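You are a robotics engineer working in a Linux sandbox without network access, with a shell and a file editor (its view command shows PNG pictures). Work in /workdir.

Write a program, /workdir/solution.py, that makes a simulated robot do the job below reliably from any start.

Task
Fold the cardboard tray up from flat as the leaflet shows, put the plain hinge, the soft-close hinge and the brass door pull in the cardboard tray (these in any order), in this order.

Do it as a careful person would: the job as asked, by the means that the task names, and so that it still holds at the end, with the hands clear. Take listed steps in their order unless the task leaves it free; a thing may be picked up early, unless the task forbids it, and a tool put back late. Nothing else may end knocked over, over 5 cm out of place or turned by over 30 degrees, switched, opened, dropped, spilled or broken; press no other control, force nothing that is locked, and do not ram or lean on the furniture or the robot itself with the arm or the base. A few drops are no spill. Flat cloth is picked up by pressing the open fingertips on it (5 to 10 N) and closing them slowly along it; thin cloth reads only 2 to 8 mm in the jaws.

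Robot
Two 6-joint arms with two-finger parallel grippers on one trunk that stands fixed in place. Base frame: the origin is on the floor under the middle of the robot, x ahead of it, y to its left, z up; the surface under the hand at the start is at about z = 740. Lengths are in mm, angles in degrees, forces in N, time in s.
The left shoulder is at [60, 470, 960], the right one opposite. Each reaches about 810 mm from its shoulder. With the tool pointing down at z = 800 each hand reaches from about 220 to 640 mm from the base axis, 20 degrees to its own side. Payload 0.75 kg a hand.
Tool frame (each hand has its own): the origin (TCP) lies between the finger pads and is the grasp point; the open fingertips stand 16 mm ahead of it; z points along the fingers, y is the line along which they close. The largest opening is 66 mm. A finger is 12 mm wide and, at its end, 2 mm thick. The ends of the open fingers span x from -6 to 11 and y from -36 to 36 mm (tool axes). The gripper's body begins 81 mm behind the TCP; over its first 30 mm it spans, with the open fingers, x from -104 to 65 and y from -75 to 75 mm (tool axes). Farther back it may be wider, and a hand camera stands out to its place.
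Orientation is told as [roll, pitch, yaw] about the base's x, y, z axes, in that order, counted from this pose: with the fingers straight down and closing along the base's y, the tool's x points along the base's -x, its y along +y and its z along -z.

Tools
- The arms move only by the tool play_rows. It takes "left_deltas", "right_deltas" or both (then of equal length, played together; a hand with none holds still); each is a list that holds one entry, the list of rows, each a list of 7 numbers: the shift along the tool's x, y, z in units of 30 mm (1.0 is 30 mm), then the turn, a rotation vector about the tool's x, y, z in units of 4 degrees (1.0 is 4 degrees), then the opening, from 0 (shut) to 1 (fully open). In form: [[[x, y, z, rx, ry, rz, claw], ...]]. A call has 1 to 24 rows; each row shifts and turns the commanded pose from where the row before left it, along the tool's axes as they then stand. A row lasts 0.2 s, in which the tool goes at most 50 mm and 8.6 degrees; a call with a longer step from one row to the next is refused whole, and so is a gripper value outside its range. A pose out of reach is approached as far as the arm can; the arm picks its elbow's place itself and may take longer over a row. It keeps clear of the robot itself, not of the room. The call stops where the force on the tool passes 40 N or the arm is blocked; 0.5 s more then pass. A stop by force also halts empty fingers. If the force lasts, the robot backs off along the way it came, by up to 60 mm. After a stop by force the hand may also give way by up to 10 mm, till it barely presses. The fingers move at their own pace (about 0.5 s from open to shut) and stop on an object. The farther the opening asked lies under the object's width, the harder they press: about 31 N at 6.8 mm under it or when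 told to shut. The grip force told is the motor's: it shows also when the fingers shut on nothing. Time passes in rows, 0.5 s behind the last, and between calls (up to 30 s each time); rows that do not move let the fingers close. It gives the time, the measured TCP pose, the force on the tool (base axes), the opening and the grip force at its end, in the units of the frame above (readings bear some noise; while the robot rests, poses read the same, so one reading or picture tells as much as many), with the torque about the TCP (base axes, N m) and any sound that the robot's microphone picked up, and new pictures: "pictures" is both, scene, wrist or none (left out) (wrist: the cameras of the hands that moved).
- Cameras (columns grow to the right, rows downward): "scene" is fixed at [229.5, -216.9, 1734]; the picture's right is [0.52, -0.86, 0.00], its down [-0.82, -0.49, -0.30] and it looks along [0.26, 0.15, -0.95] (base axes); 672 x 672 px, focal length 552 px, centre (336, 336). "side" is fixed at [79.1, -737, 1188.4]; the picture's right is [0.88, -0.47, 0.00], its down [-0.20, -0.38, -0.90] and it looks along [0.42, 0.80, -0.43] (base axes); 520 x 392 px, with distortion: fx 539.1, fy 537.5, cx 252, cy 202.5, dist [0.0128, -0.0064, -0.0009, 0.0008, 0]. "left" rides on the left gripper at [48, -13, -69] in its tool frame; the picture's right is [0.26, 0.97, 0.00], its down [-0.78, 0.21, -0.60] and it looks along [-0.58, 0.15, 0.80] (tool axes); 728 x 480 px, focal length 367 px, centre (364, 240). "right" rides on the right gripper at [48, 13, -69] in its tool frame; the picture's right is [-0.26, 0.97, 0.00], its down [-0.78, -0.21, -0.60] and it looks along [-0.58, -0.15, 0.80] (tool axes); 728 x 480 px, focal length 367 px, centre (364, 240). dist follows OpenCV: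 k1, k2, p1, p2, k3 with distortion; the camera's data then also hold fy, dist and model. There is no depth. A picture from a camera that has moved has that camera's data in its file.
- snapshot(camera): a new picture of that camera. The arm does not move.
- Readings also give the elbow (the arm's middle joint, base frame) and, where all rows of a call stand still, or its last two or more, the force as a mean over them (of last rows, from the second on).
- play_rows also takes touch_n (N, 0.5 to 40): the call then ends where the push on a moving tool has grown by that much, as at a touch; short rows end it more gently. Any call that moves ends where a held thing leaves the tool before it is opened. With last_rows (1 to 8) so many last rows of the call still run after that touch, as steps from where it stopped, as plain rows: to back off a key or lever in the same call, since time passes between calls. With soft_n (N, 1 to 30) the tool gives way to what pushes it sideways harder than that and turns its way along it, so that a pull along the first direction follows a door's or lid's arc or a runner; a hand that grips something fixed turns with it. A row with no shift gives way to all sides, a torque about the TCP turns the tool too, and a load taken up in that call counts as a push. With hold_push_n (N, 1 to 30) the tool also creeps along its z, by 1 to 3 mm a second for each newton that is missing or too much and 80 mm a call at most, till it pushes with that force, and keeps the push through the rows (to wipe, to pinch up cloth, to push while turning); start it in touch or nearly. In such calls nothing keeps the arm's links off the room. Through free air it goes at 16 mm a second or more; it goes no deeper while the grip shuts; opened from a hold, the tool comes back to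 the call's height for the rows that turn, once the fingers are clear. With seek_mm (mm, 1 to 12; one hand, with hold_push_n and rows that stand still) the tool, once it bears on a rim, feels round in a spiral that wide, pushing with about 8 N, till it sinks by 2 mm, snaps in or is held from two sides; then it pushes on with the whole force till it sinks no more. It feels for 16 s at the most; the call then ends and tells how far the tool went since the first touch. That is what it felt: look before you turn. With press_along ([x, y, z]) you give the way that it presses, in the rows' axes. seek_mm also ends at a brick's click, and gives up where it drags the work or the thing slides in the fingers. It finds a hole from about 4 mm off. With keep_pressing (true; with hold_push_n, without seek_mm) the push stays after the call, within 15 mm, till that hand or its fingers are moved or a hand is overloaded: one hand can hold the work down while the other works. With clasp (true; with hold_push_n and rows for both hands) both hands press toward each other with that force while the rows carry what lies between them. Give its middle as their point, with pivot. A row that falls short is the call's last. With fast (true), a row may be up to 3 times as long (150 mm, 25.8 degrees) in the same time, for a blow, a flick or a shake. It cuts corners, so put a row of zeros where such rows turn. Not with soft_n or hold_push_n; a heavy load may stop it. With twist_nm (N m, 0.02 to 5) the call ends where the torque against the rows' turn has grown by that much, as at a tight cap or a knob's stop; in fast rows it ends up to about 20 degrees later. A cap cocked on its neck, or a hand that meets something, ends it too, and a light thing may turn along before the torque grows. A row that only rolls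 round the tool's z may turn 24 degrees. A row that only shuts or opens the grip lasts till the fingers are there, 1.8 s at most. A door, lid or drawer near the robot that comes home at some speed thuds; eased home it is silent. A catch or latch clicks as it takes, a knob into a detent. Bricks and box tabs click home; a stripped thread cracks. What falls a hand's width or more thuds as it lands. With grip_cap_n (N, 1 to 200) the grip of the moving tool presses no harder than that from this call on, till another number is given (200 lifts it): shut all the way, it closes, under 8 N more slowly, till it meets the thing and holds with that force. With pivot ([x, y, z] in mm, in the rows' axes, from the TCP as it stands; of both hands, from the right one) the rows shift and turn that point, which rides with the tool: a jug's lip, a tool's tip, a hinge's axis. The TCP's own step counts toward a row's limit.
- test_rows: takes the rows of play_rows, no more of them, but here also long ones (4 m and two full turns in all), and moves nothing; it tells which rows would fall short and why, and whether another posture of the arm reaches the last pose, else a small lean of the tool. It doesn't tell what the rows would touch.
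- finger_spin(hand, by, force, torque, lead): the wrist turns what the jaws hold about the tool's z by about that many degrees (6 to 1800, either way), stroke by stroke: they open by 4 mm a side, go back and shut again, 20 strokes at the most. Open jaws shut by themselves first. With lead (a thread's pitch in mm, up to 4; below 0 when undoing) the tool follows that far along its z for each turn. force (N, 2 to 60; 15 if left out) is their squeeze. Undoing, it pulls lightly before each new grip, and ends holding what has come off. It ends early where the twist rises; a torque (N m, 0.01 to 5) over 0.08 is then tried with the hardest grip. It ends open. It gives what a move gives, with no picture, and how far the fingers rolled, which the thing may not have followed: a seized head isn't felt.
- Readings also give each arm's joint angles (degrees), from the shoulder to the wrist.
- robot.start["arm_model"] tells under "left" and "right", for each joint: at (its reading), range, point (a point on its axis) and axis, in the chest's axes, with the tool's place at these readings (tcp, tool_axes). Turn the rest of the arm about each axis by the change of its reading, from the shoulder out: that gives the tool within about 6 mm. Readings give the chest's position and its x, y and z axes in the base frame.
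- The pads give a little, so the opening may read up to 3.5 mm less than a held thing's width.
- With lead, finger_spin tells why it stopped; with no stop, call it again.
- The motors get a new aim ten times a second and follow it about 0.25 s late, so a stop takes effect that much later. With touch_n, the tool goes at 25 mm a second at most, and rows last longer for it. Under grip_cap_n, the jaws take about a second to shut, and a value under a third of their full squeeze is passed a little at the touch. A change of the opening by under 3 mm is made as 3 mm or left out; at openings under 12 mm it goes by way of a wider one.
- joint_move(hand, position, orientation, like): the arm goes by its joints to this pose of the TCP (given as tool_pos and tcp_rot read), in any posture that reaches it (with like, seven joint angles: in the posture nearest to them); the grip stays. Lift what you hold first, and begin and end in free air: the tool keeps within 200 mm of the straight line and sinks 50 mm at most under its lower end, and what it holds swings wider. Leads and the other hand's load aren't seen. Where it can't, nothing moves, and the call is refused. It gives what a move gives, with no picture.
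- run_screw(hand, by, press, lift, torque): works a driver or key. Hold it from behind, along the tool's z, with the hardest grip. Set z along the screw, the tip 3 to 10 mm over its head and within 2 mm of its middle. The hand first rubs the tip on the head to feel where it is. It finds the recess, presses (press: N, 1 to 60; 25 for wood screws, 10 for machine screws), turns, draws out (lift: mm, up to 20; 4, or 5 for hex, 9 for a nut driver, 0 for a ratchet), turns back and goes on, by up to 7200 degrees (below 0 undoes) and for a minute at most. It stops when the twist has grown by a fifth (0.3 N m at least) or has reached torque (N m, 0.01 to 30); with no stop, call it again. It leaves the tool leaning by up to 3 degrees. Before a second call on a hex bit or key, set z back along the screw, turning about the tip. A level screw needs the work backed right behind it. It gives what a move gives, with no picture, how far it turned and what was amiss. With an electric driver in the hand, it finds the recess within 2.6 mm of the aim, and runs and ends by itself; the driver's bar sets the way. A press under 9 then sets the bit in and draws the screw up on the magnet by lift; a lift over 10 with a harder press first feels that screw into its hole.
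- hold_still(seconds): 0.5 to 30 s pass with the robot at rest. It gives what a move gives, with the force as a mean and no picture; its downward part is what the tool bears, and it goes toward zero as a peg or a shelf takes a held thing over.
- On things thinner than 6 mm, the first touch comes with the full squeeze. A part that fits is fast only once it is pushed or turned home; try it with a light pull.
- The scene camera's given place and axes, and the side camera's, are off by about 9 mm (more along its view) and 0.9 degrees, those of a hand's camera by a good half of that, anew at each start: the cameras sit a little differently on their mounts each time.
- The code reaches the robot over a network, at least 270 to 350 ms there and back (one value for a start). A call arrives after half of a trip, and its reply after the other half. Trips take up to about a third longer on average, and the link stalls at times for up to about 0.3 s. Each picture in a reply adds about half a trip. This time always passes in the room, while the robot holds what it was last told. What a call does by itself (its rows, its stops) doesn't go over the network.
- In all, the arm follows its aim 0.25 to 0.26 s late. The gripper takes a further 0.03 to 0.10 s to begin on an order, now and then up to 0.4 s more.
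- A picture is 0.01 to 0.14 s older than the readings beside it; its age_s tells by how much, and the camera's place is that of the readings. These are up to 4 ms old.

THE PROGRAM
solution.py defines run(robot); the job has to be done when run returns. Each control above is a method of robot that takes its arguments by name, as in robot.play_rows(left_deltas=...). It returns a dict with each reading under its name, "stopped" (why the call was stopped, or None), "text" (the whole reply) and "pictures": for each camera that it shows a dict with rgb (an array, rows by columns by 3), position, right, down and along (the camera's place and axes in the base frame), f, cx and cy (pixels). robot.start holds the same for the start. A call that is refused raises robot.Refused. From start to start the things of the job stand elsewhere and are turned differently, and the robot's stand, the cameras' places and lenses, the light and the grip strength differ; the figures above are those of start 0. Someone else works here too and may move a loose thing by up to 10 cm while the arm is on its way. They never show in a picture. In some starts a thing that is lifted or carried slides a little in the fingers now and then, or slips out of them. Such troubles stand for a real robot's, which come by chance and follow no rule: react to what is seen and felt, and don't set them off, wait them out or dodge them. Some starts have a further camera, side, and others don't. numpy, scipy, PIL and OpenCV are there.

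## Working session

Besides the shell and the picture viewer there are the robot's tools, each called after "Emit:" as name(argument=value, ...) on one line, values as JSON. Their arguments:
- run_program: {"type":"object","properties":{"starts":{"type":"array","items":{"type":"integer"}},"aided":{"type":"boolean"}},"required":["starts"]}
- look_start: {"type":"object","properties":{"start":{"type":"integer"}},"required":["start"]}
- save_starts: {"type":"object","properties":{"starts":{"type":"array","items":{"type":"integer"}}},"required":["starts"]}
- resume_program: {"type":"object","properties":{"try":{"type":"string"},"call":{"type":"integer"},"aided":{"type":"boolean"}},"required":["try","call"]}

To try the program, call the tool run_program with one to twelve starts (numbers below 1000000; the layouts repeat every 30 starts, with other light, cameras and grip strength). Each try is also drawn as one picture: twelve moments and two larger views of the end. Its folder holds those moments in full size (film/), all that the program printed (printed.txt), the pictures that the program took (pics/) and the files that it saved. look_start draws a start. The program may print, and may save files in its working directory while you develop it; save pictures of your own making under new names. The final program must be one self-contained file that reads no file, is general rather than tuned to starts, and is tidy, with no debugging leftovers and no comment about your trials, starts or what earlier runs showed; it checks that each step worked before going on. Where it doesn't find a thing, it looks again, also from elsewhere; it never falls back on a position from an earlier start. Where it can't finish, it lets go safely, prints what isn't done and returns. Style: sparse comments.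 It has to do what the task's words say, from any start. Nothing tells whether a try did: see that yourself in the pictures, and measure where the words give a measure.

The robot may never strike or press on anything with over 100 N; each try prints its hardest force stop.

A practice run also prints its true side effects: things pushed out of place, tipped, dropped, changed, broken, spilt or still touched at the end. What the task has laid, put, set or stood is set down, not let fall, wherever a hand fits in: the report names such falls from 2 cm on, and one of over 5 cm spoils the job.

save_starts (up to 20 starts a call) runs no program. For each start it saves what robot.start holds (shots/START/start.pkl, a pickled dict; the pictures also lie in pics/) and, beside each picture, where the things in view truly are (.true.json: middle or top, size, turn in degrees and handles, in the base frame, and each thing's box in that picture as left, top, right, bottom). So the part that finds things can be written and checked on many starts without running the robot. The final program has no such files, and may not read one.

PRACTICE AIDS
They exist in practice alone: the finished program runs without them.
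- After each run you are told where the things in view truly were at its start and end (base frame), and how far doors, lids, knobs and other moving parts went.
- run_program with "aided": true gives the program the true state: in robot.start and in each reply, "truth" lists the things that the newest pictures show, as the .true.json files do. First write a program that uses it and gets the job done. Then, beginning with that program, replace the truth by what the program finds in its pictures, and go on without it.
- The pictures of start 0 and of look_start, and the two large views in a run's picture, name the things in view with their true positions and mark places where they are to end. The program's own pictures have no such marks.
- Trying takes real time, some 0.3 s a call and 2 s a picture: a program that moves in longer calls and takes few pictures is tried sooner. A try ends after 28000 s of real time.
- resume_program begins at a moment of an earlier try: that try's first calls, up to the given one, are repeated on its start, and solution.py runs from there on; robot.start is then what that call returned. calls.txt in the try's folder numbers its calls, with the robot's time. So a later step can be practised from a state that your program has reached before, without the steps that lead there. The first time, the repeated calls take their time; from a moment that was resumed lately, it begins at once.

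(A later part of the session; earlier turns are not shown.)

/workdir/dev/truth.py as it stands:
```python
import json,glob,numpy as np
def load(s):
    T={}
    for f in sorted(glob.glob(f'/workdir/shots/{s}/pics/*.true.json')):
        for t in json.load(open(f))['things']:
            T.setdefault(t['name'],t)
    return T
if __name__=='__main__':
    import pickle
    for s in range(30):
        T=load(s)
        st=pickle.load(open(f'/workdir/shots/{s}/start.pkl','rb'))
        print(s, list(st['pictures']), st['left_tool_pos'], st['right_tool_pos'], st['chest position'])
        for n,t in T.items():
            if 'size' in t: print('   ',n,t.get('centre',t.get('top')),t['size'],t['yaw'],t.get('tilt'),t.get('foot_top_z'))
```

View /workdir/dev/m0.png

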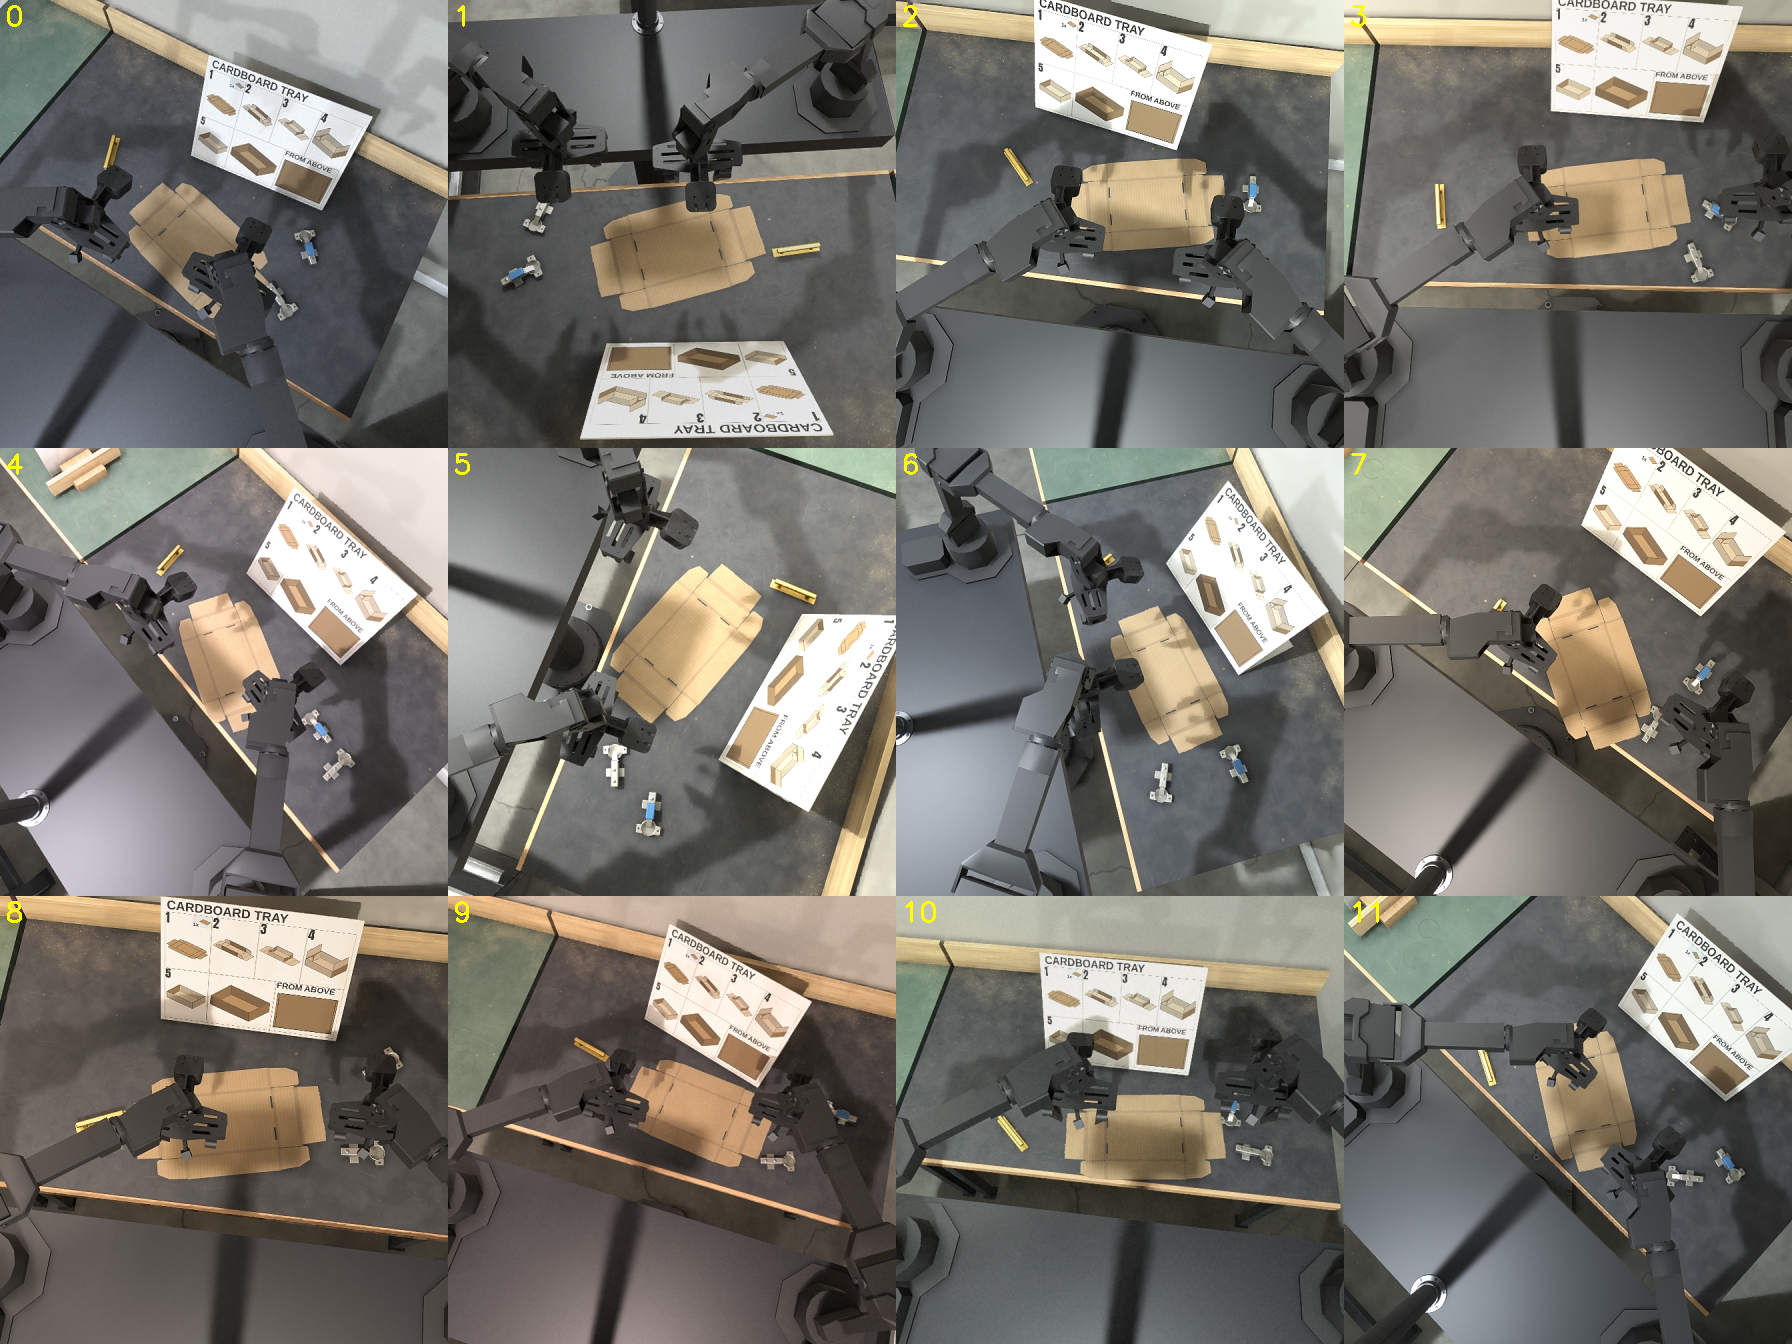

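View /workdir/dev/m1.png

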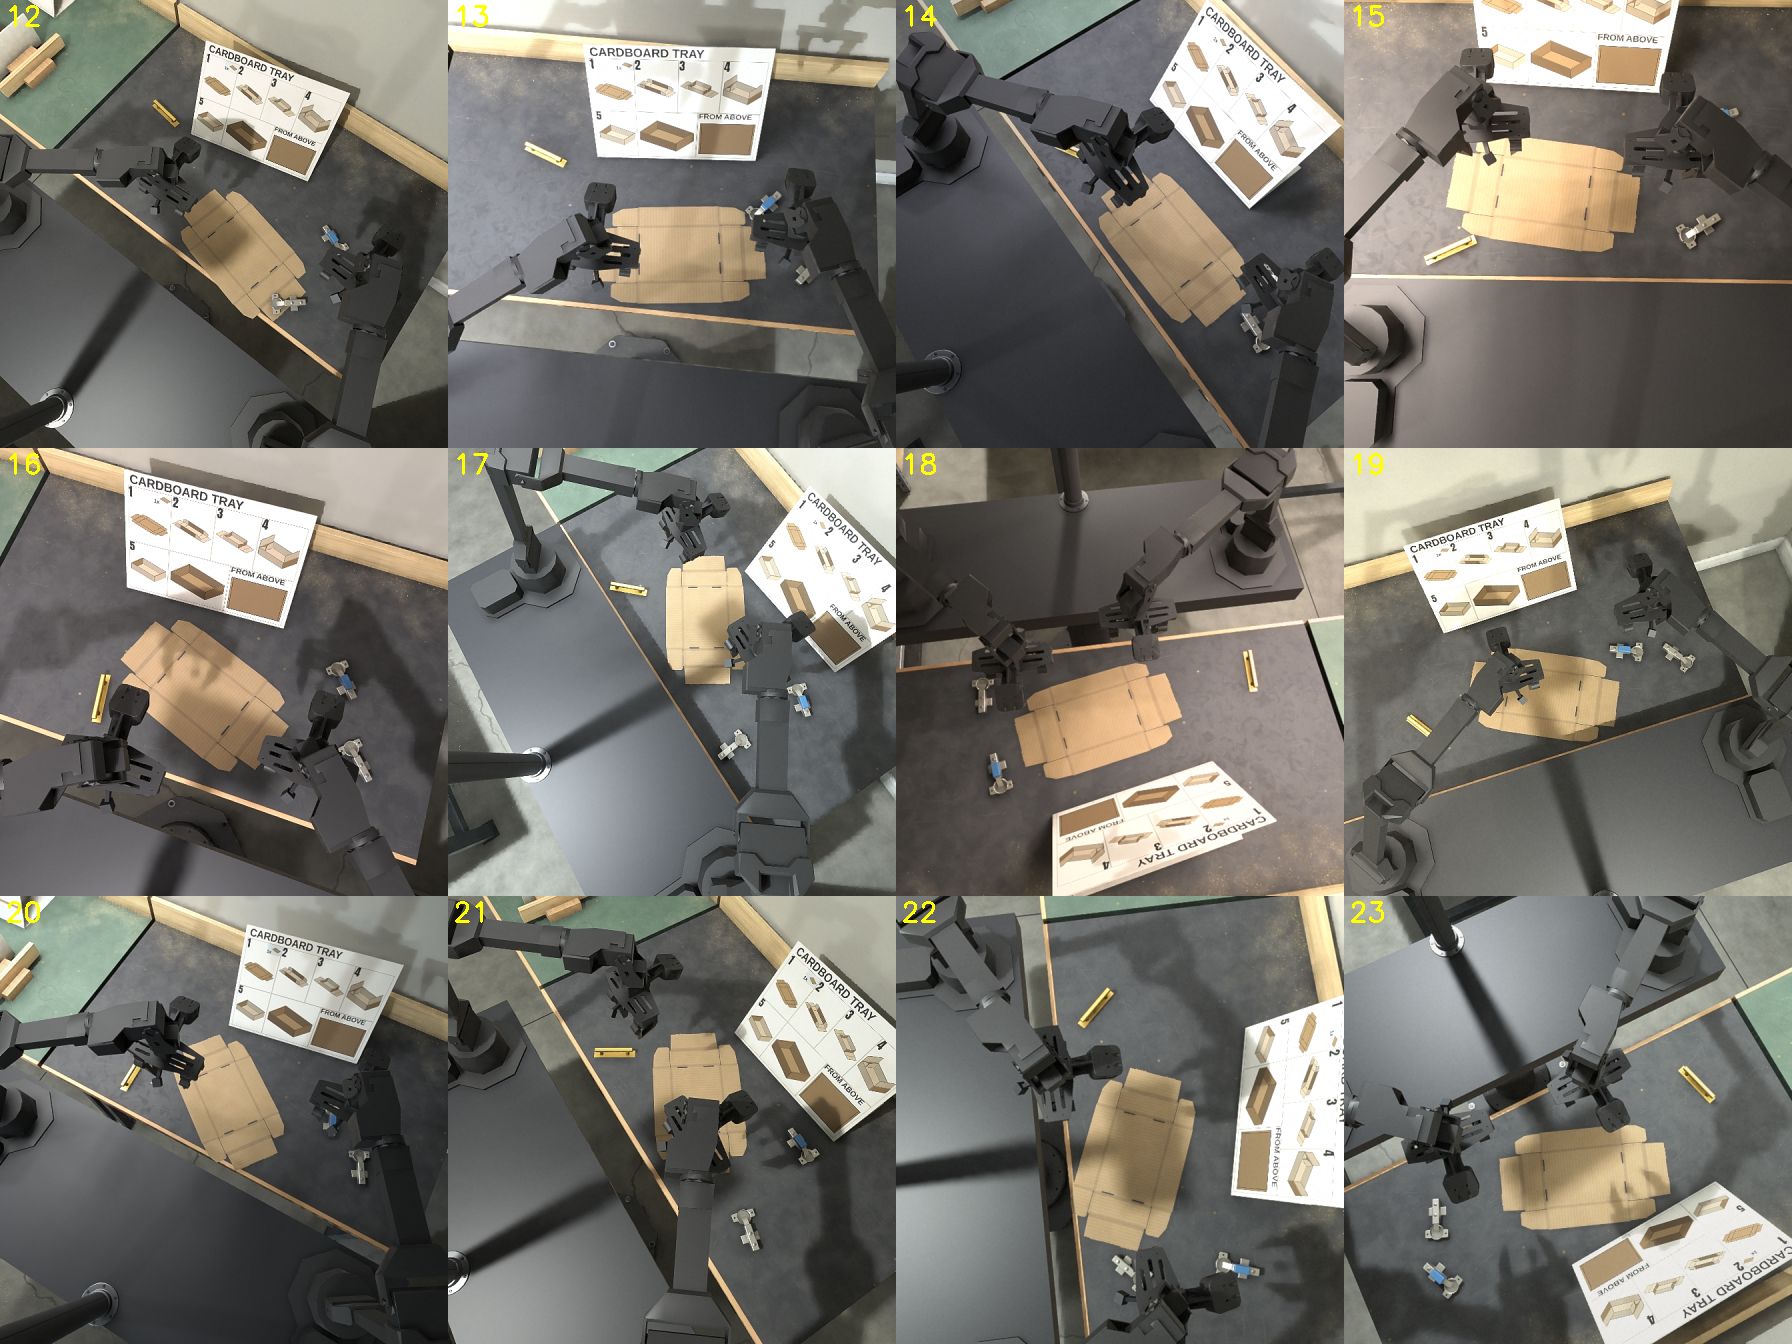

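```bash
cd /workdir; python3 -c "
from PIL import Image
im=Image.open('shots/8/pics/000_scene.png').crop((230,0,560,220)).resize((1650,1100),Image.LANCZOS); im.save('dev/a.png')
import pickle,numpy as np,cv2
ims=[]
for s in [1,2,3,5,8,10,13,15,16,18,23,25]:
    st=pickle.load(open(f'shots/{s}/start.pkl','rb'))
    im=st['pictures']['side']['rgb'].copy(); im=cv2.resize(im,(480,360))
    cv2.putText(im,str(s),(5,25),0,0.9,(255,255,0),2); ims.append(im)
Image.fromarray(np.vstack([np.hstack(ims[i*4:(i+1)*4]) for i in range(3)])).save('dev/b.png')
"
```

```text
(no output)
```

View /workdir/dev/a.png

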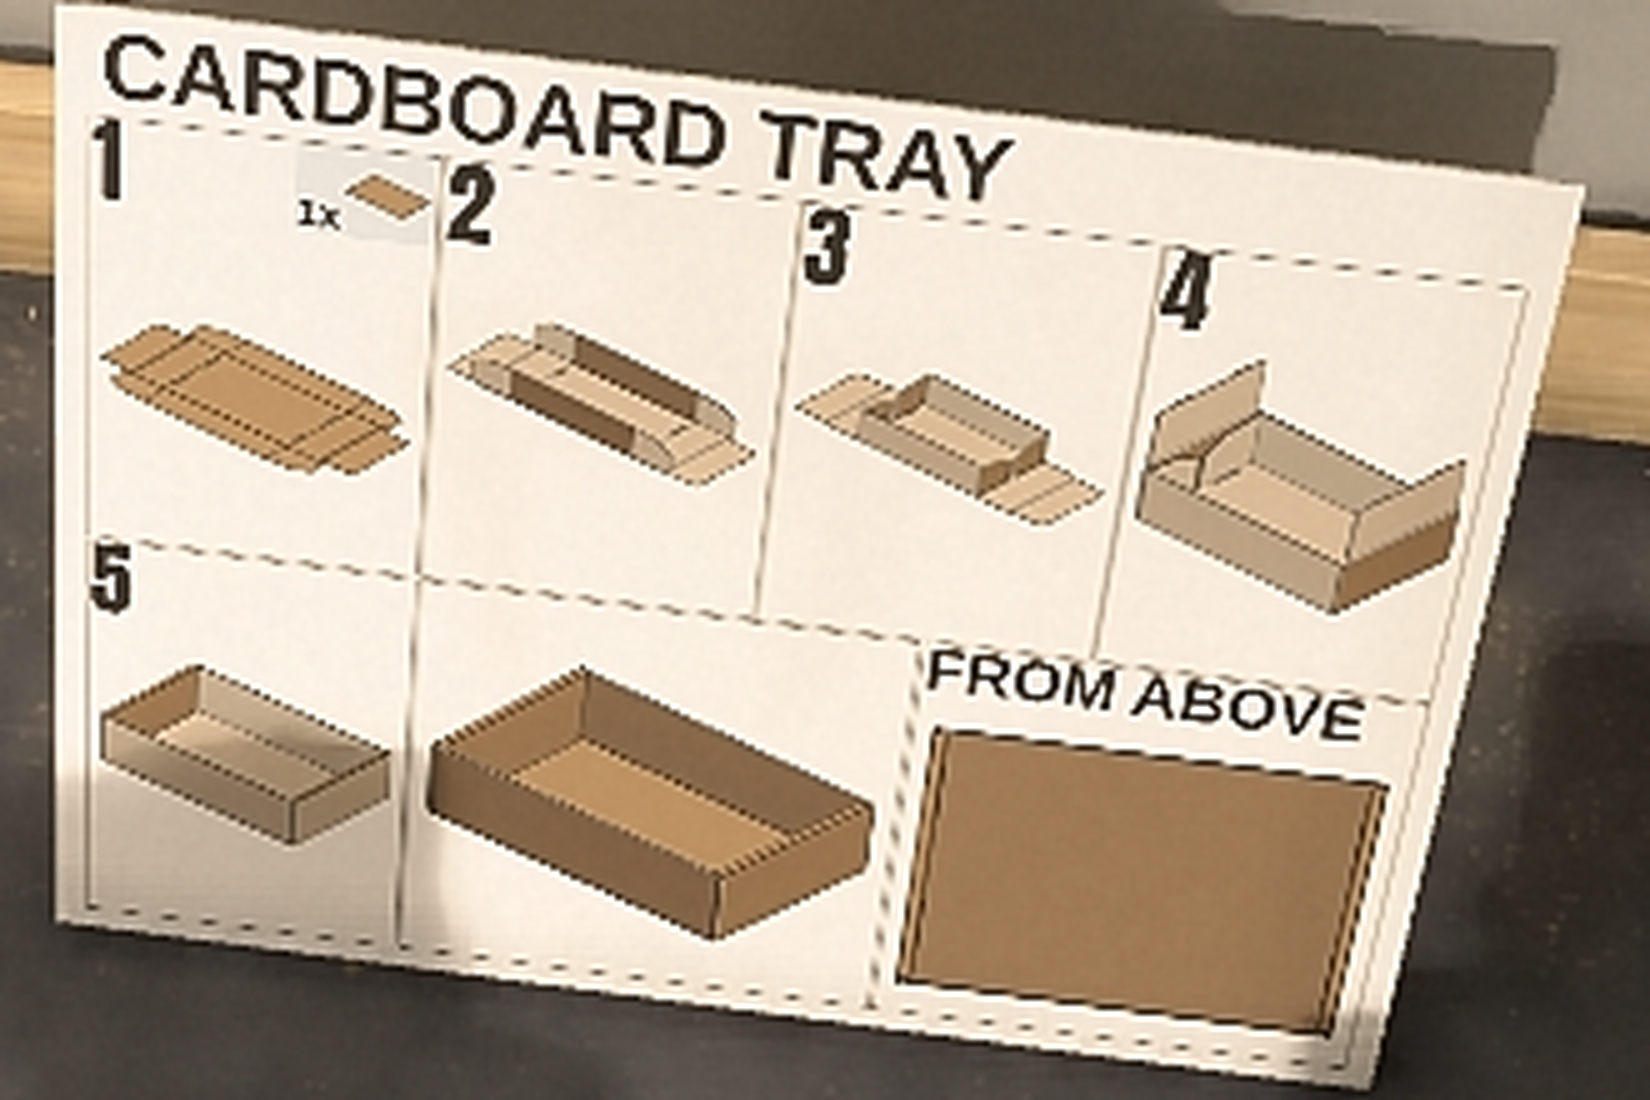

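View /workdir/dev/b.png

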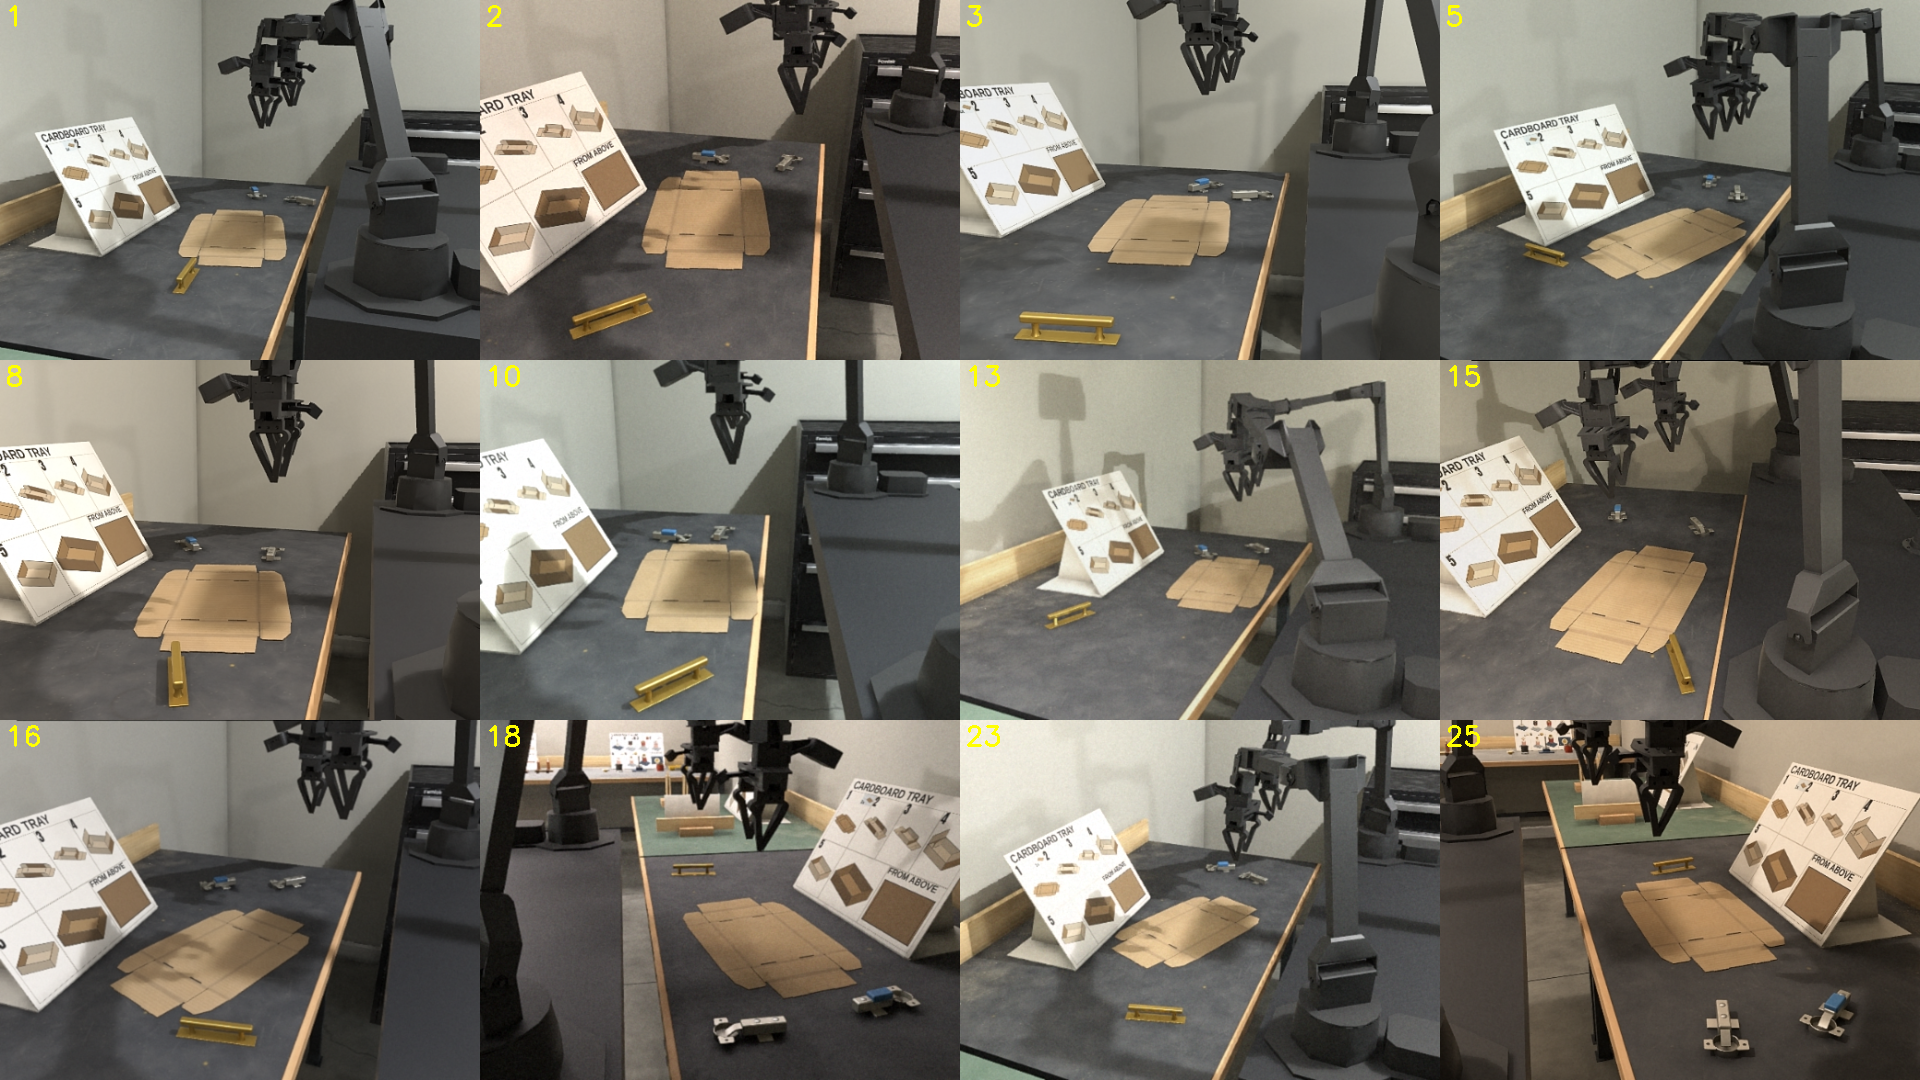

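```bash
cd /workdir; cat > dev/geom.py <<'EOF'
from truth import load
import numpy as np, collections
acc=collections.defaultdict(list)
for s in range(30):
    T=load(s)
    t=T['cardboard tray']; c=np.array(t['centre']); a=np.radians(t['yaw'])
    R=np.array([[np.cos(a),-np.sin(a),0],[np.sin(a),np.cos(a),0],[0,0,1]])
    for n,t in T.items():
        if n.startswith('cardboard tray '):
            for k in ['centre','pivot','top']:
                if k in t: acc[n,k].append(R.T@(np.array(t[k])-c))
            if 'axis' in t: acc[n,'axis'].append(R.T@np.array(t['axis']))
            if 'handles' in t: acc[n,'handles'].append(R.T@(np.array(t['handles'][0])-c))
for k in sorted(acc):
    v=np.array(acc[k]); print(k,len(v),np.round(v.mean(0),1),np.round(v.std(0),1))
EOF
cd dev; python3 geom.py
python3 - <<'EOF'
import pickle,numpy as np,cv2
from PIL import Image
import sys; sys.path.insert(0,'/workdir/dev')
from truth import load
outs=[]
for s,cam in [(5,'scene'),(23,'scene')]:
    st=pickle.load(open(f'/workdir/shots/{s}/start.pkl','rb')); p=st['pictures'][cam]
    t=load(s)['cardboard tray']; c=np.array(t['centre']); a=np.radians(t['yaw'])
    k=3
    u,v=np.meshgrid((np.arange(500*k)-250*k)/k,(150*k-np.arange(300*k))/k)
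    P=np.stack([c[0]+u*np.cos(a)-v*np.sin(a),c[1]+u*np.sin(a)+v*np.cos(a),u*0+742],-1)-p['position']
    z=P@p['along']; X=p['cx']+p['f']*(P@p['right'])/z; Y=p['cy']+p['f']*(P@p['down'])/z
    outs.append(cv2.remap(p['rgb'],X.astype('f4'),Y.astype('f4'),cv2.INTER_CUBIC))
Image.fromarray(outs[0]).save('/workdir/dev/a.png')
EOF
```

```text
('cardboard tray back wall', 'axis') 22 [ 1. -0.  0.] [0. 0. 0.]
('cardboard tray back wall', 'centre') 22 [ 0.2 97.2  0. ] [0.6 0.3 0. ]
('cardboard tray back wall', 'pivot') 22 [ 0.1 70.9  0. ] [0.6 0.4 0. ]
('cardboard tray front wall', 'axis') 28 [-1.  0.  0.] [0. 0. 0.]
('cardboard tray front wall', 'centre') 28 [ -0.1 -97.1   0. ] [0.6 0.4 0. ]
('cardboard tray front wall', 'pivot') 28 [ -0.1 -71.    0. ] [0.5 0.4 0. ]
('cardboard tray inside', 'top') 30 [0.1 4.  1. ] [0.4 0.4 0. ]
('cardboard tray left back ear', 'axis') 26 [0. 1. 0.] [0. 0. 0.]
('cardboard tray left back ear', 'centre') 26 [-134.9   95.7    0. ] [0.6 0.7 0. ]
('cardboard tray left back ear', 'handles') 26 [-162.3   91.7    0. ] [0.6 0.9 0. ]
('cardboard tray left back ear', 'pivot') 26 [-103.1   97.7    0. ] [0.5 0.7 0. ]
('cardboard tray left front ear', 'axis') 28 [0. 1. 0.] [0. 0. 0.]
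('cardboard tray left front ear', 'centre') 28 [-135.2  -95.3    0. ] [0.6 0.6 0. ]
('cardboard tray left front ear', 'handles') 28 [-162.5  -91.2    0. ] [0.5 0.8 0. ]
('cardboard tray left front ear', 'pivot') 28 [-103.6  -97.4    0. ] [0.5 0.7 0. ]
('cardboard tray left inner wall', 'axis') 29 [0. 1. 0.] [0. 0. 0.]
('cardboard tray left inner wall', 'centre') 29 [-188.1    0.4    0. ] [0.4 0.9 0. ]
('cardboard tray left inner wall', 'handles') 29 [-205.9    0.3    0. ] [0.4 1.1 0. ]
('cardboard tray left inner wall', 'pivot') 29 [-162.6    0.3    0. ] [0.4 0.8 0. ]
('cardboard tray left outer wall', 'axis') 30 [0. 1. 0.] [0. 0. 0.]
('cardboard tray left outer wall', 'centre') 30 [-132.     0.3    0. ] [0.4 0.8 0. ]
('cardboard tray left outer wall', 'pivot') 30 [-1.057e+02  1.000e-01  0.000e+00] [0.4 0.7 0. ]
('cardboard tray left wall top', 'axis') 30 [0. 1. 0.] [0. 0. 0.]
('cardboard tray left wall top', 'centre') 30 [-160.2    0.3    0. ] [0.3 0.9 0. ]
('cardboard tray left wall top', 'pivot') 30 [-157.7    0.3    0. ] [0.4 1.  0. ]
('cardboard tray right back ear', 'axis') 25 [-0. -1.  0.] [0. 0. 0.]
('cardboard tray right back ear', 'centre') 25 [135.3  95.3   0. ] [0.6 0.8 0. ]
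('cardboard tray right back ear', 'handles') 25 [162.6  91.2   0. ] [0.6 0.9 0. ]
('cardboard tray right back ear', 'pivot') 25 [103.5  97.3   0. ] [0.6 0.7 0. ]
('cardboard tray right front ear', 'axis') 22 [-0. -1.  0.] [0. 0. 0.]
('cardboard tray right front ear', 'centre') 22 [135.  -95.8   0. ] [0.5 0.9 0. ]
('cardboard tray right front ear', 'handles') 22 [162.3 -91.7   0. ] [0.6 1.  0. ]
('cardboard tray right front ear', 'pivot') 22 [103.3 -97.9   0. ] [0.6 0.6 0. ]
('cardboard tray right inner wall', 'axis') 29 [-0. -1.  0.] [0. 0. 0.]
('cardboard tray right inner wall', 'centre') 29 [188.2  -0.4   0. ] [0.3 1.  0. ]
('cardboard tray right inner wall', 'handles') 29 [205.9  -0.3   0. ] [0.3 1.1 0. ]
('cardboard tray right inner wall', 'pivot') 29 [162.6  -0.2   0. ] [0.3 0.9 0. ]
('cardboard tray right outer wall', 'axis') 30 [-0. -1.  0.] [0. 0. 0.]
('cardboard tray right outer wall', 'centre') 30 [132.   -0.2   0. ] [0.3 0.7 0. ]
('cardboard tray right outer wall', 'pivot') 30 [ 1.059e+02 -1.000e-01  0.000e+00] [0.3 0.7 0. ]
('cardboard tray right wall top', 'axis') 30 [-0. -1.  0.] [0. 0. 0.]
('cardboard tray right wall top', 'centre') 30 [160.4  -0.3   0. ] [0.3 0.8 0. ]
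('cardboard tray right wall top', 'pivot') 30 [157.8  -0.4   0. ] [0.4 0.7 0. ]
```

View /workdir/dev/a.png

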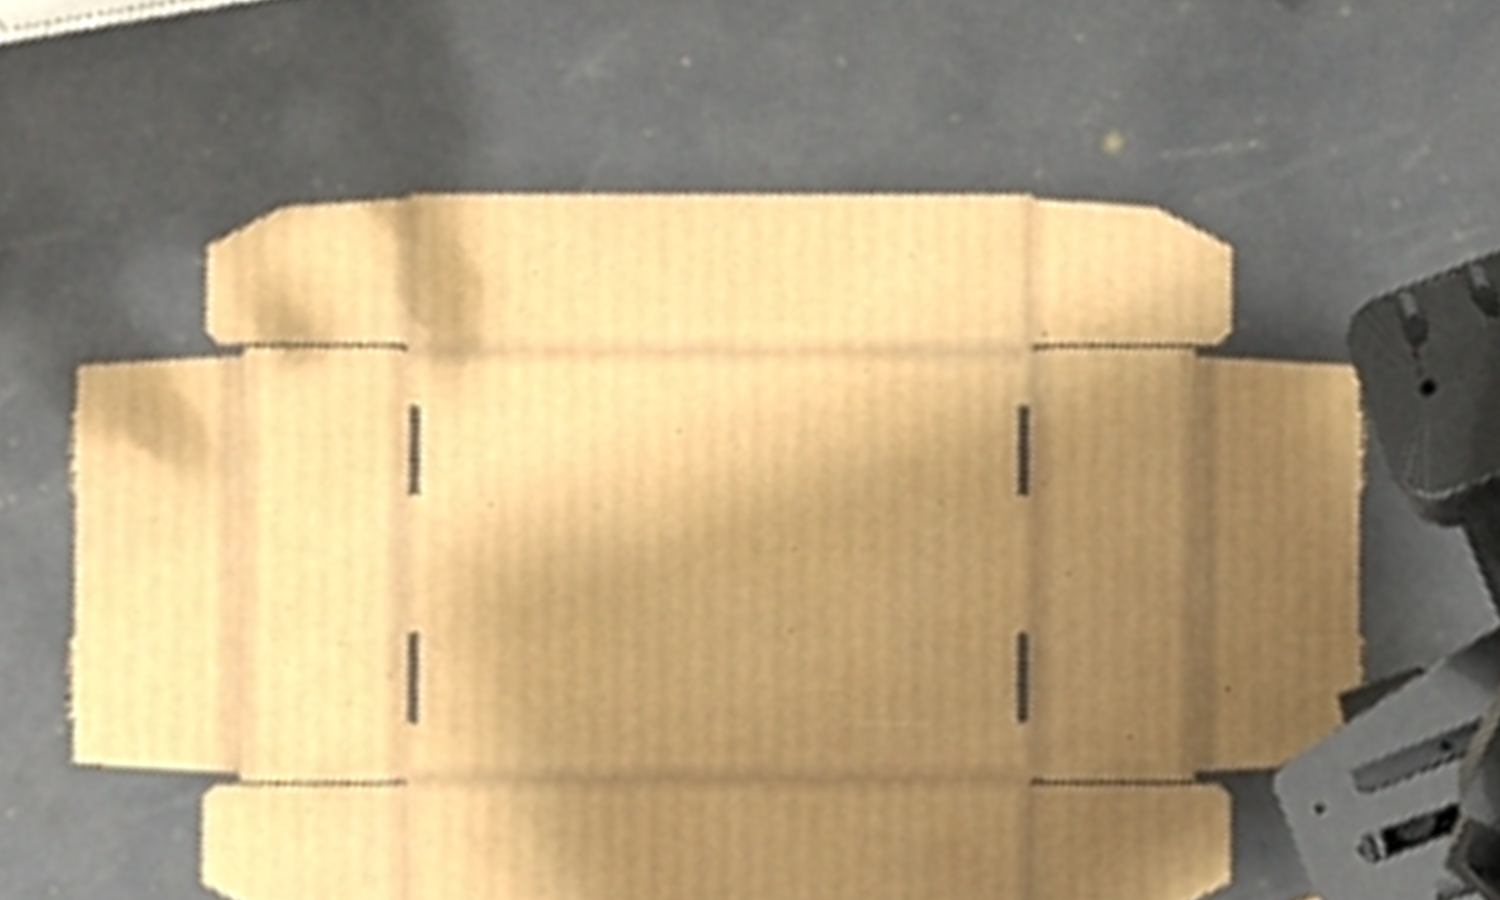

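```bash
cd /workdir; cat > dev/lib0.py <<'EOF'
import numpy as np, pickle, time
from scipy.spatial.transform import Rotation as Rot
R0=np.diag([-1.,1,-1])
def rv(v): return Rot.from_rotvec(np.radians(v)).as_matrix()
def logr(R): return np.degrees(Rot.from_matrix(R).as_rotvec())
def from_rpy(a): return Rot.from_euler('xyz',a,degrees=True).as_matrix()@R0
def to_rpy(R): return Rot.from_matrix(R@R0.T).as_euler('xyz',degrees=True)
def Rz(a): return rv([0,0,a])
SIDES=('left','right')
class Bot:
    def __init__(s,robot):
        s.r=robot; s.last=robot.start; s.n=0
        s.cmd={h:s.read(h) for h in SIDES}
        s.grip={h:min(1,max(0,robot.start[h+'_finger_gap']/66.)) for h in SIDES}
        s.log=[]
    def read(s,h): return np.array(s.last[h+'_tool_pos'],float),from_rpy(s.last[h+'_tcp_rot'])
    def rows(s,h,way):
        p,R=s.cmd[h]; out=[]
        for q,Q,g in way:
            out.append([*(R.T@(q-p)/30),*(logr(R.T@Q)/4),float(g)]); p,R=q,Q
        return [[float(x) for x in r] for r in out]
    def play(s,ways,**kw):
        n=max(len(w) for w in ways.values())
        ways={h:list(w)+[w[-1]]*(n-len(w)) for h,w in ways.items()}
        for i in range(0,n,24):
            args={h+'_deltas':[s.rows(h,w[i:i+24])] for h,w in ways.items()}
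            k=dict(kw)
            if i+24<n: k.pop('pictures',None)
            s.last=s.r.play_rows(**args,**k); s.n+=1
            for h,w in ways.items():
                e=w[i:i+24][-1]; s.cmd[h]=(np.array(e[0],float),e[1]); s.grip[h]=e[2]
            if s.last['stopped']:
                print('STOP',s.last['stopped'])
                for h in ways: s.cmd[h]=s.read(h)
                break
        return s.last
    def line(s,h,q,Q=None,g=None,step=40,turn=8,start=None,n=1):
        p,R=start[:2] if start is not None else s.cmd[h]
        Q=R if Q is None else Q; g=(start[2] if start is not None else s.grip[h]) if g is None else g
        q=np.array(q,float); w=logr(R.T@Q)
        n=int(max(n,np.ceil(np.linalg.norm(q-p)/step),np.ceil(np.linalg.norm(w)/turn)))
        return [(p+(q-p)*k/n,R@rv(w*k/n),g) for k in range(1,n+1)]
    def go(s,h,q,Q=None,g=None,step=40,n=1,**kw):
        return s.play({h:s.line(h,q,Q,g,step,n=n)},**kw)
    def show(s,tag='',hs=SIDES):
        o=f'{tag} n={s.n} t={s.last["t"]}'
        for h in hs:
            p,R=s.read(h); c,C=s.cmd[h]
            o+=f' | {h[0]} p={np.round(p,1)} err={np.round(p-c,1)} rerr={np.round(logr(R@C.T),1)} F={s.last[h+"_ft_force"]} gap={s.last[h+"_finger_gap"]}'
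        print(o)
def truth(rep):
    return {t['name']:t for t in rep.get('truth',[])}
def angles(rep):
    T=truth(rep)
    t=T.get('cardboard tray',{})
    return f"tray {t.get('centre')} yaw {t.get('yaw')} tilt {t.get('tilt')} "+' '.join(''.join(w[0] for w in n.split()[2:])+f"={t['now']:.0f}" for n,t in sorted(T.items()) if 'now' in t and n.startswith('cardboard') and abs(t['now'])>0.5)
EOF
cat > solution.py <<'EOF'
import sys,os; sys.path.insert(0,'/workdir/dev')
from lib0 import *
def run(robot):
    print(os.getcwd(), [a for a in dir(robot) if not a.startswith('_')])
    b=Bot(robot)
    print(type(robot.start['truth']), str(robot.start['truth'])[:300])
    b.show('start')
    b.play({'left':b.line('left',[440,200,900],R0,0),'right':b.line('right',[440,-200,900],R0,0)},pictures='both')
    print(b.last['text']); print([k for k in b.last])
    b.show('a')
    for i in range(2):
        b.go('left',b.cmd['left'][0],n=3); b.show('still')
    for i in range(4):
        b.go('left',b.cmd['left'][0]+[2,0,0]); b.show('+2x',['left'])
    for i in range(4):
        b.go('left',b.cmd['left'][0]+[-2,0,0]); b.show('-2x',['left'])
    for i in range(3):
        b.go('left',b.cmd['left'][0]+[0,0,2]); b.show('+2z',['left'])
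    b.go('right',[330,-220,800]); b.show('r',['right'])
    b.go('right',[330,-220,780]); b.show('r',['right'])
    b.go('right',[330,-220,740],step=3,touch_n=4,pictures='both'); b.show('touch',['right'])
    print(b.last['text'])
    b.go('right',b.cmd['right'][0],n=3); b.show('still',['right'])
    b.go('right',b.cmd['right'][0]+[0,0,30],n=3); b.show('up',['right'])
    b.go('left',[444,0,800]); b.show('l',['left'])
    b.go('left',[444,0,765]); b.show('l',['left'])
    b.go('left',[444,0,765],n=12,hold_push_n=10,keep_pressing=True,pictures='both'); b.show('l',['left'])
    print(b.last['text'])
    b.go('right',b.cmd['right'][0]+[0,0,30],n=3); b.show('up')
    print(b.last['text'])
    b.go('left',b.cmd['left'][0]+[0,0,40],n=4); b.show('l',['left'])
EOF
```

```text
(no output)
```

Emit:
run_program(starts=[18], aided=true)

```text
start 18: the program ran to its end; ended at 34 s after 24 calls; force stops 0; side effects: none; picture: runs/003_start18/film.png
truly, at the start (base frame, mm): cardboard tray middle [444.0, -6.0, 741.0], turned -80.0 degrees; plain hinge middle [343.0, -306.0, 750.0], turned -1.0 degrees; cardboard tray inside top [448.0, -5.0, 742.0], turned -80.0 degrees; soft-close hinge middle [554.0, -272.0, 754.0], turned -169.0 degrees; brass door pull middle [368.0, 429.0, 754.0], turned -5.0 degrees; cardboard tray right front ear middle [374.0, -156.0, 741.0], turned to 0.0 degrees (shut 90.0, open 0.0); cardboard tray right outer wall middle [467.0, -136.0, 741.0], turned to 0.0 degrees (shut 90.0, open 0.0); cardboard tray right wall top middle [472.0, -164.0, 741.0], turned to 0.0 degrees (shut 90.0, open 0.0); cardboard tray left front ear middle [326.0, 110.0, 741.0], turned to 0.0 degrees (shut 90.0, open 0.0); cardboard tray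 right inner wall middle [477.0, -191.0, 741.0], turned to 0.0 degrees (shut 90.0, open 0.0); cardboard tray left outer wall middle [421.0, 124.0, 741.0], turned to 0.0 degrees (shut 90.0, open 0.0); cardboard tray left wall top middle [416.0, 152.0, 741.0], turned to 0.0 degrees (shut 90.0, open 0.0); cardboard tray front wall middle [349.0, -23.0, 741.0], turned to 0.0 degrees (shut 90.0, open 0.0); cardboard tray left inner wall middle [411.0, 179.0, 741.0], turned to 0.0 degrees (shut 90.0, open 0.0); cardboard tray right back ear middle [562.0, -122.0, 741.0], turned to 0.0 degrees (shut 90.0, open 0.0); cardboard tray left back ear middle [515.0, 144.0, 741.0], turned to 0.0 degrees (shut 90.0, open 0.0)
truly, at the end (base frame, mm): cardboard tray middle [444.0, -6.0, 741.0], turned -80.0 degrees; plain hinge middle [343.0, -306.0, 750.0], turned -1.0 degrees; cardboard tray inside top [448.0, -5.0, 742.0], turned -80.0 degrees; soft-close hinge middle [554.0, -272.0, 754.0], turned -169.0 degrees; brass door pull middle [368.0, 429.0, 754.0], turned -5.0 degrees; cardboard tray front wall middle [349.0, -23.0, 741.0], turned to 0.0 degrees (shut 90.0, open 0.0); cardboard tray right front ear middle [374.0, -156.0, 741.0], turned to 0.0 degrees (shut 90.0, open 0.0); cardboard tray back wall middle [540.0, 11.0, 741.0], turned to 0.0 degrees (shut 90.0, open 0.0); cardboard tray left outer wall middle [421.0, 124.0, 741.0], turned to 0.0 degrees (shut 90.0, open 0.0); cardboard tray left wall top middle [416.0, 152.0, 741.0], turned to -0.0 degrees (shut 90.0, open 0.0); cardboard tray left front ear middle [326.0, 110.0, 741.0], turned to 0.0 degrees (shut 90.0, open 0.0); cardboard tray right outer wall middle [467.0, -136.0, 741.0], turned to 0.0 degrees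 (shut 90.0, open 0.0); cardboard tray left back ear middle [515.0, 144.0, 741.0], turned to 0.0 degrees (shut 90.0, open 0.0); cardboard tray right inner wall middle [477.0, -191.0, 741.0], turned to -0.0 degrees (shut 90.0, open 0.0); cardboard tray right wall top middle [472.0, -164.0, 741.0], turned to -0.0 degrees (shut 90.0, open 0.0); cardboard tray left inner wall middle [411.0, 179.0, 741.0], turned to -0.0 degrees (shut 90.0, open 0.0)
truly, parts that move: cardboard tray right front ear turns from 90 (shut) to 0 (open) degrees: 0 at the start, 0 to 0 on the way, 0 at the end; cardboard tray right outer wall turns from 90 (shut) to 0 (open) degrees: 0 at the start, 0 to 0 on the way, 0 at the end; cardboard tray right wall top turns from 90 (shut) to 0 (open) degrees: 0 at the start, 0 to 0 on the way, -0 at the end; cardboard tray left front ear turns from 90 (shut) to 0 (open) degrees: 0 at the start, 0 to 0 on the way, 0 at the end; cardboard tray right inner wall turns from 90 (shut) to 0 (open) degrees: 0 at the start, 0 to 0 on the way, -0 at the end; cardboard tray left outer wall turns from 90 (shut) to 0 (open) degrees: 0 at the start, 0 to 0 on the way, 0 at the end; cardboard tray left wall top turns from 90 (shut) to 0 (open) degrees: 0 at the start, 0 to 0 on the way, -0 at the end; cardboard tray front wall turns from 90 (shut) to 0 (open) degrees: 0 at the start, 0 to 0 on the way, 0 at the end
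 ] err=[-3.1 -2.4 -6.6] rerr=[-0.7  0.7  0.1] F=[1.8, 2.7, -5.2] gap=0.0
l n=20 t=27.8 | l p=[442.9   7.7 797.7] err=[-1.1  7.7 -2.3] rerr=[ 0.4  0.6 -0.4] F=[-8.4, 10.5, 1.3] gap=0.0
l n=21 t=28.9 | l p=[442.8   8.1 766.1] err=[-1.2  8.1  1.1] rerr=[-0.1  0.2 -0.1] F=[1.8, -2.7, 1.9] gap=0.0
l n=22 t=30.3 | l p=[442.3   8.9 757.8] err=[-1.7  8.9 -7.2] rerr=[-0.1  0.2 -0.1] F=[8.9, -11.4, 7.2] gap=0.0
t: 30.3
left_tool_pos: [442.3, 8.9, 757.8]
left_tcp_rot: [-0.1, 0.2, -0.1]
left_ft_force: [8.9, -11.4, 7.2]
left_mean force: [4.98, -5.73, 3.85]
left_still pressing with: 10
left_ft_torque: [0.18, 0.17, -0.03]
left_finger_gap: 0.0
left_finger_force: 25.7
left_joint angles: [50.3, 70.5, 0.0, 28.5, 0.3, 81.1, 50.1]
left_elbow: [253.1, 237.0, 1004.0]
left hand out of reach, approached as far as the arm can: row 3 (row 3: joint 2 at its end (1 is at the shoulder); short by 0.0 mm and 0.0 degrees)
right_tool_pos: [328.9, -220.5, 780.0]
right_tcp_rot: [-0.2, 0.4, -0.1]
right_ft_force: [2.5, 1.9, -5.5]
right_mean force: [2.12, 2.34, -5.35]
right_ft_torque: [0.13, -0.08, -0.04]
right_finger_gap: 0.0
right_finger_force: 25.9
right_joint angles: [42.8, 23.9, 0.0, 116.2, 0.2, 40.4, 42.7]
right_elbow: [188.9, -350.1, 1210.0]
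left joints allow a turn about the tool's z of: [30.0, -120.0]
chest position: [-0.0, 0.0, 960.2]
chest axes: [[1.0, 0.0, 0.0002], [0.0, 1.0, 0.0], [-0.0002, 0.0, 1.0]]
up n=23 t=32.1 | l p=[442.3   8.9 757.8] err=[-1.7  8.9 -7.2] rerr=[-0.2  0.2 -0.1] F=[7.7, -10.2, 6.4] gap=0.0 | r p=[ 326.2 -222.8  807.2] err=[-5.3 -4.8 -8.4] rerr=[-0.9  1.1  0. ] F=[-1.3, -0.5, -5.8] gap=0.0
t: 32.1
left_tool_pos: [442.3, 8.9, 757.8]
left_tcp_rot: [-0.2, 0.2, -0.1]
left_ft_force: [7.7, -10.2, 6.4]
left_still pressing with: 10
left_ft_torque: [0.19, 0.17, 0.01]
left_finger_gap: 0.0
left_finger_force: 25.6
left_joint angles: [50.3, 70.4, 0.0, 28.6, 0.3, 81.0, 50.1]
left_elbow: [253.1, 237.0, 1004.0]
right_tool_pos: [326.2, -222.8, 807.2]
right_tcp_rot: [-0.5, 0.8, -0.1]
right_ft_force: [-1.3, -0.5, -5.8]
right_ft_torque: [0.13, -0.13, -0.02]
right_finger_gap: 0.0
right_finger_force: 25.4
right_joint angles: [42.8, 19.8, 0.0, 116.1, 0.2, 45.1, 42.7]
right_elbow: [176.0, -362.7, 1222.1]
right joints allow a turn about the tool's z of: [130.0, -210.0]
chest position: [-0.0, 0.0, 960.2]
chest axes: [[1.0, 0.0, 0.0001], [0.0, 1.0, 0.0], [-0.0001, 0.0, 1.0]]
l n=24 t=33.7 | l p=[437.3  14.5 771.6] err=[ -6.7  14.5 -33.4] rerr=[ 1.7  1.7 -0.1] F=[0.5, -0.6, -4.4] gap=0.0
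```

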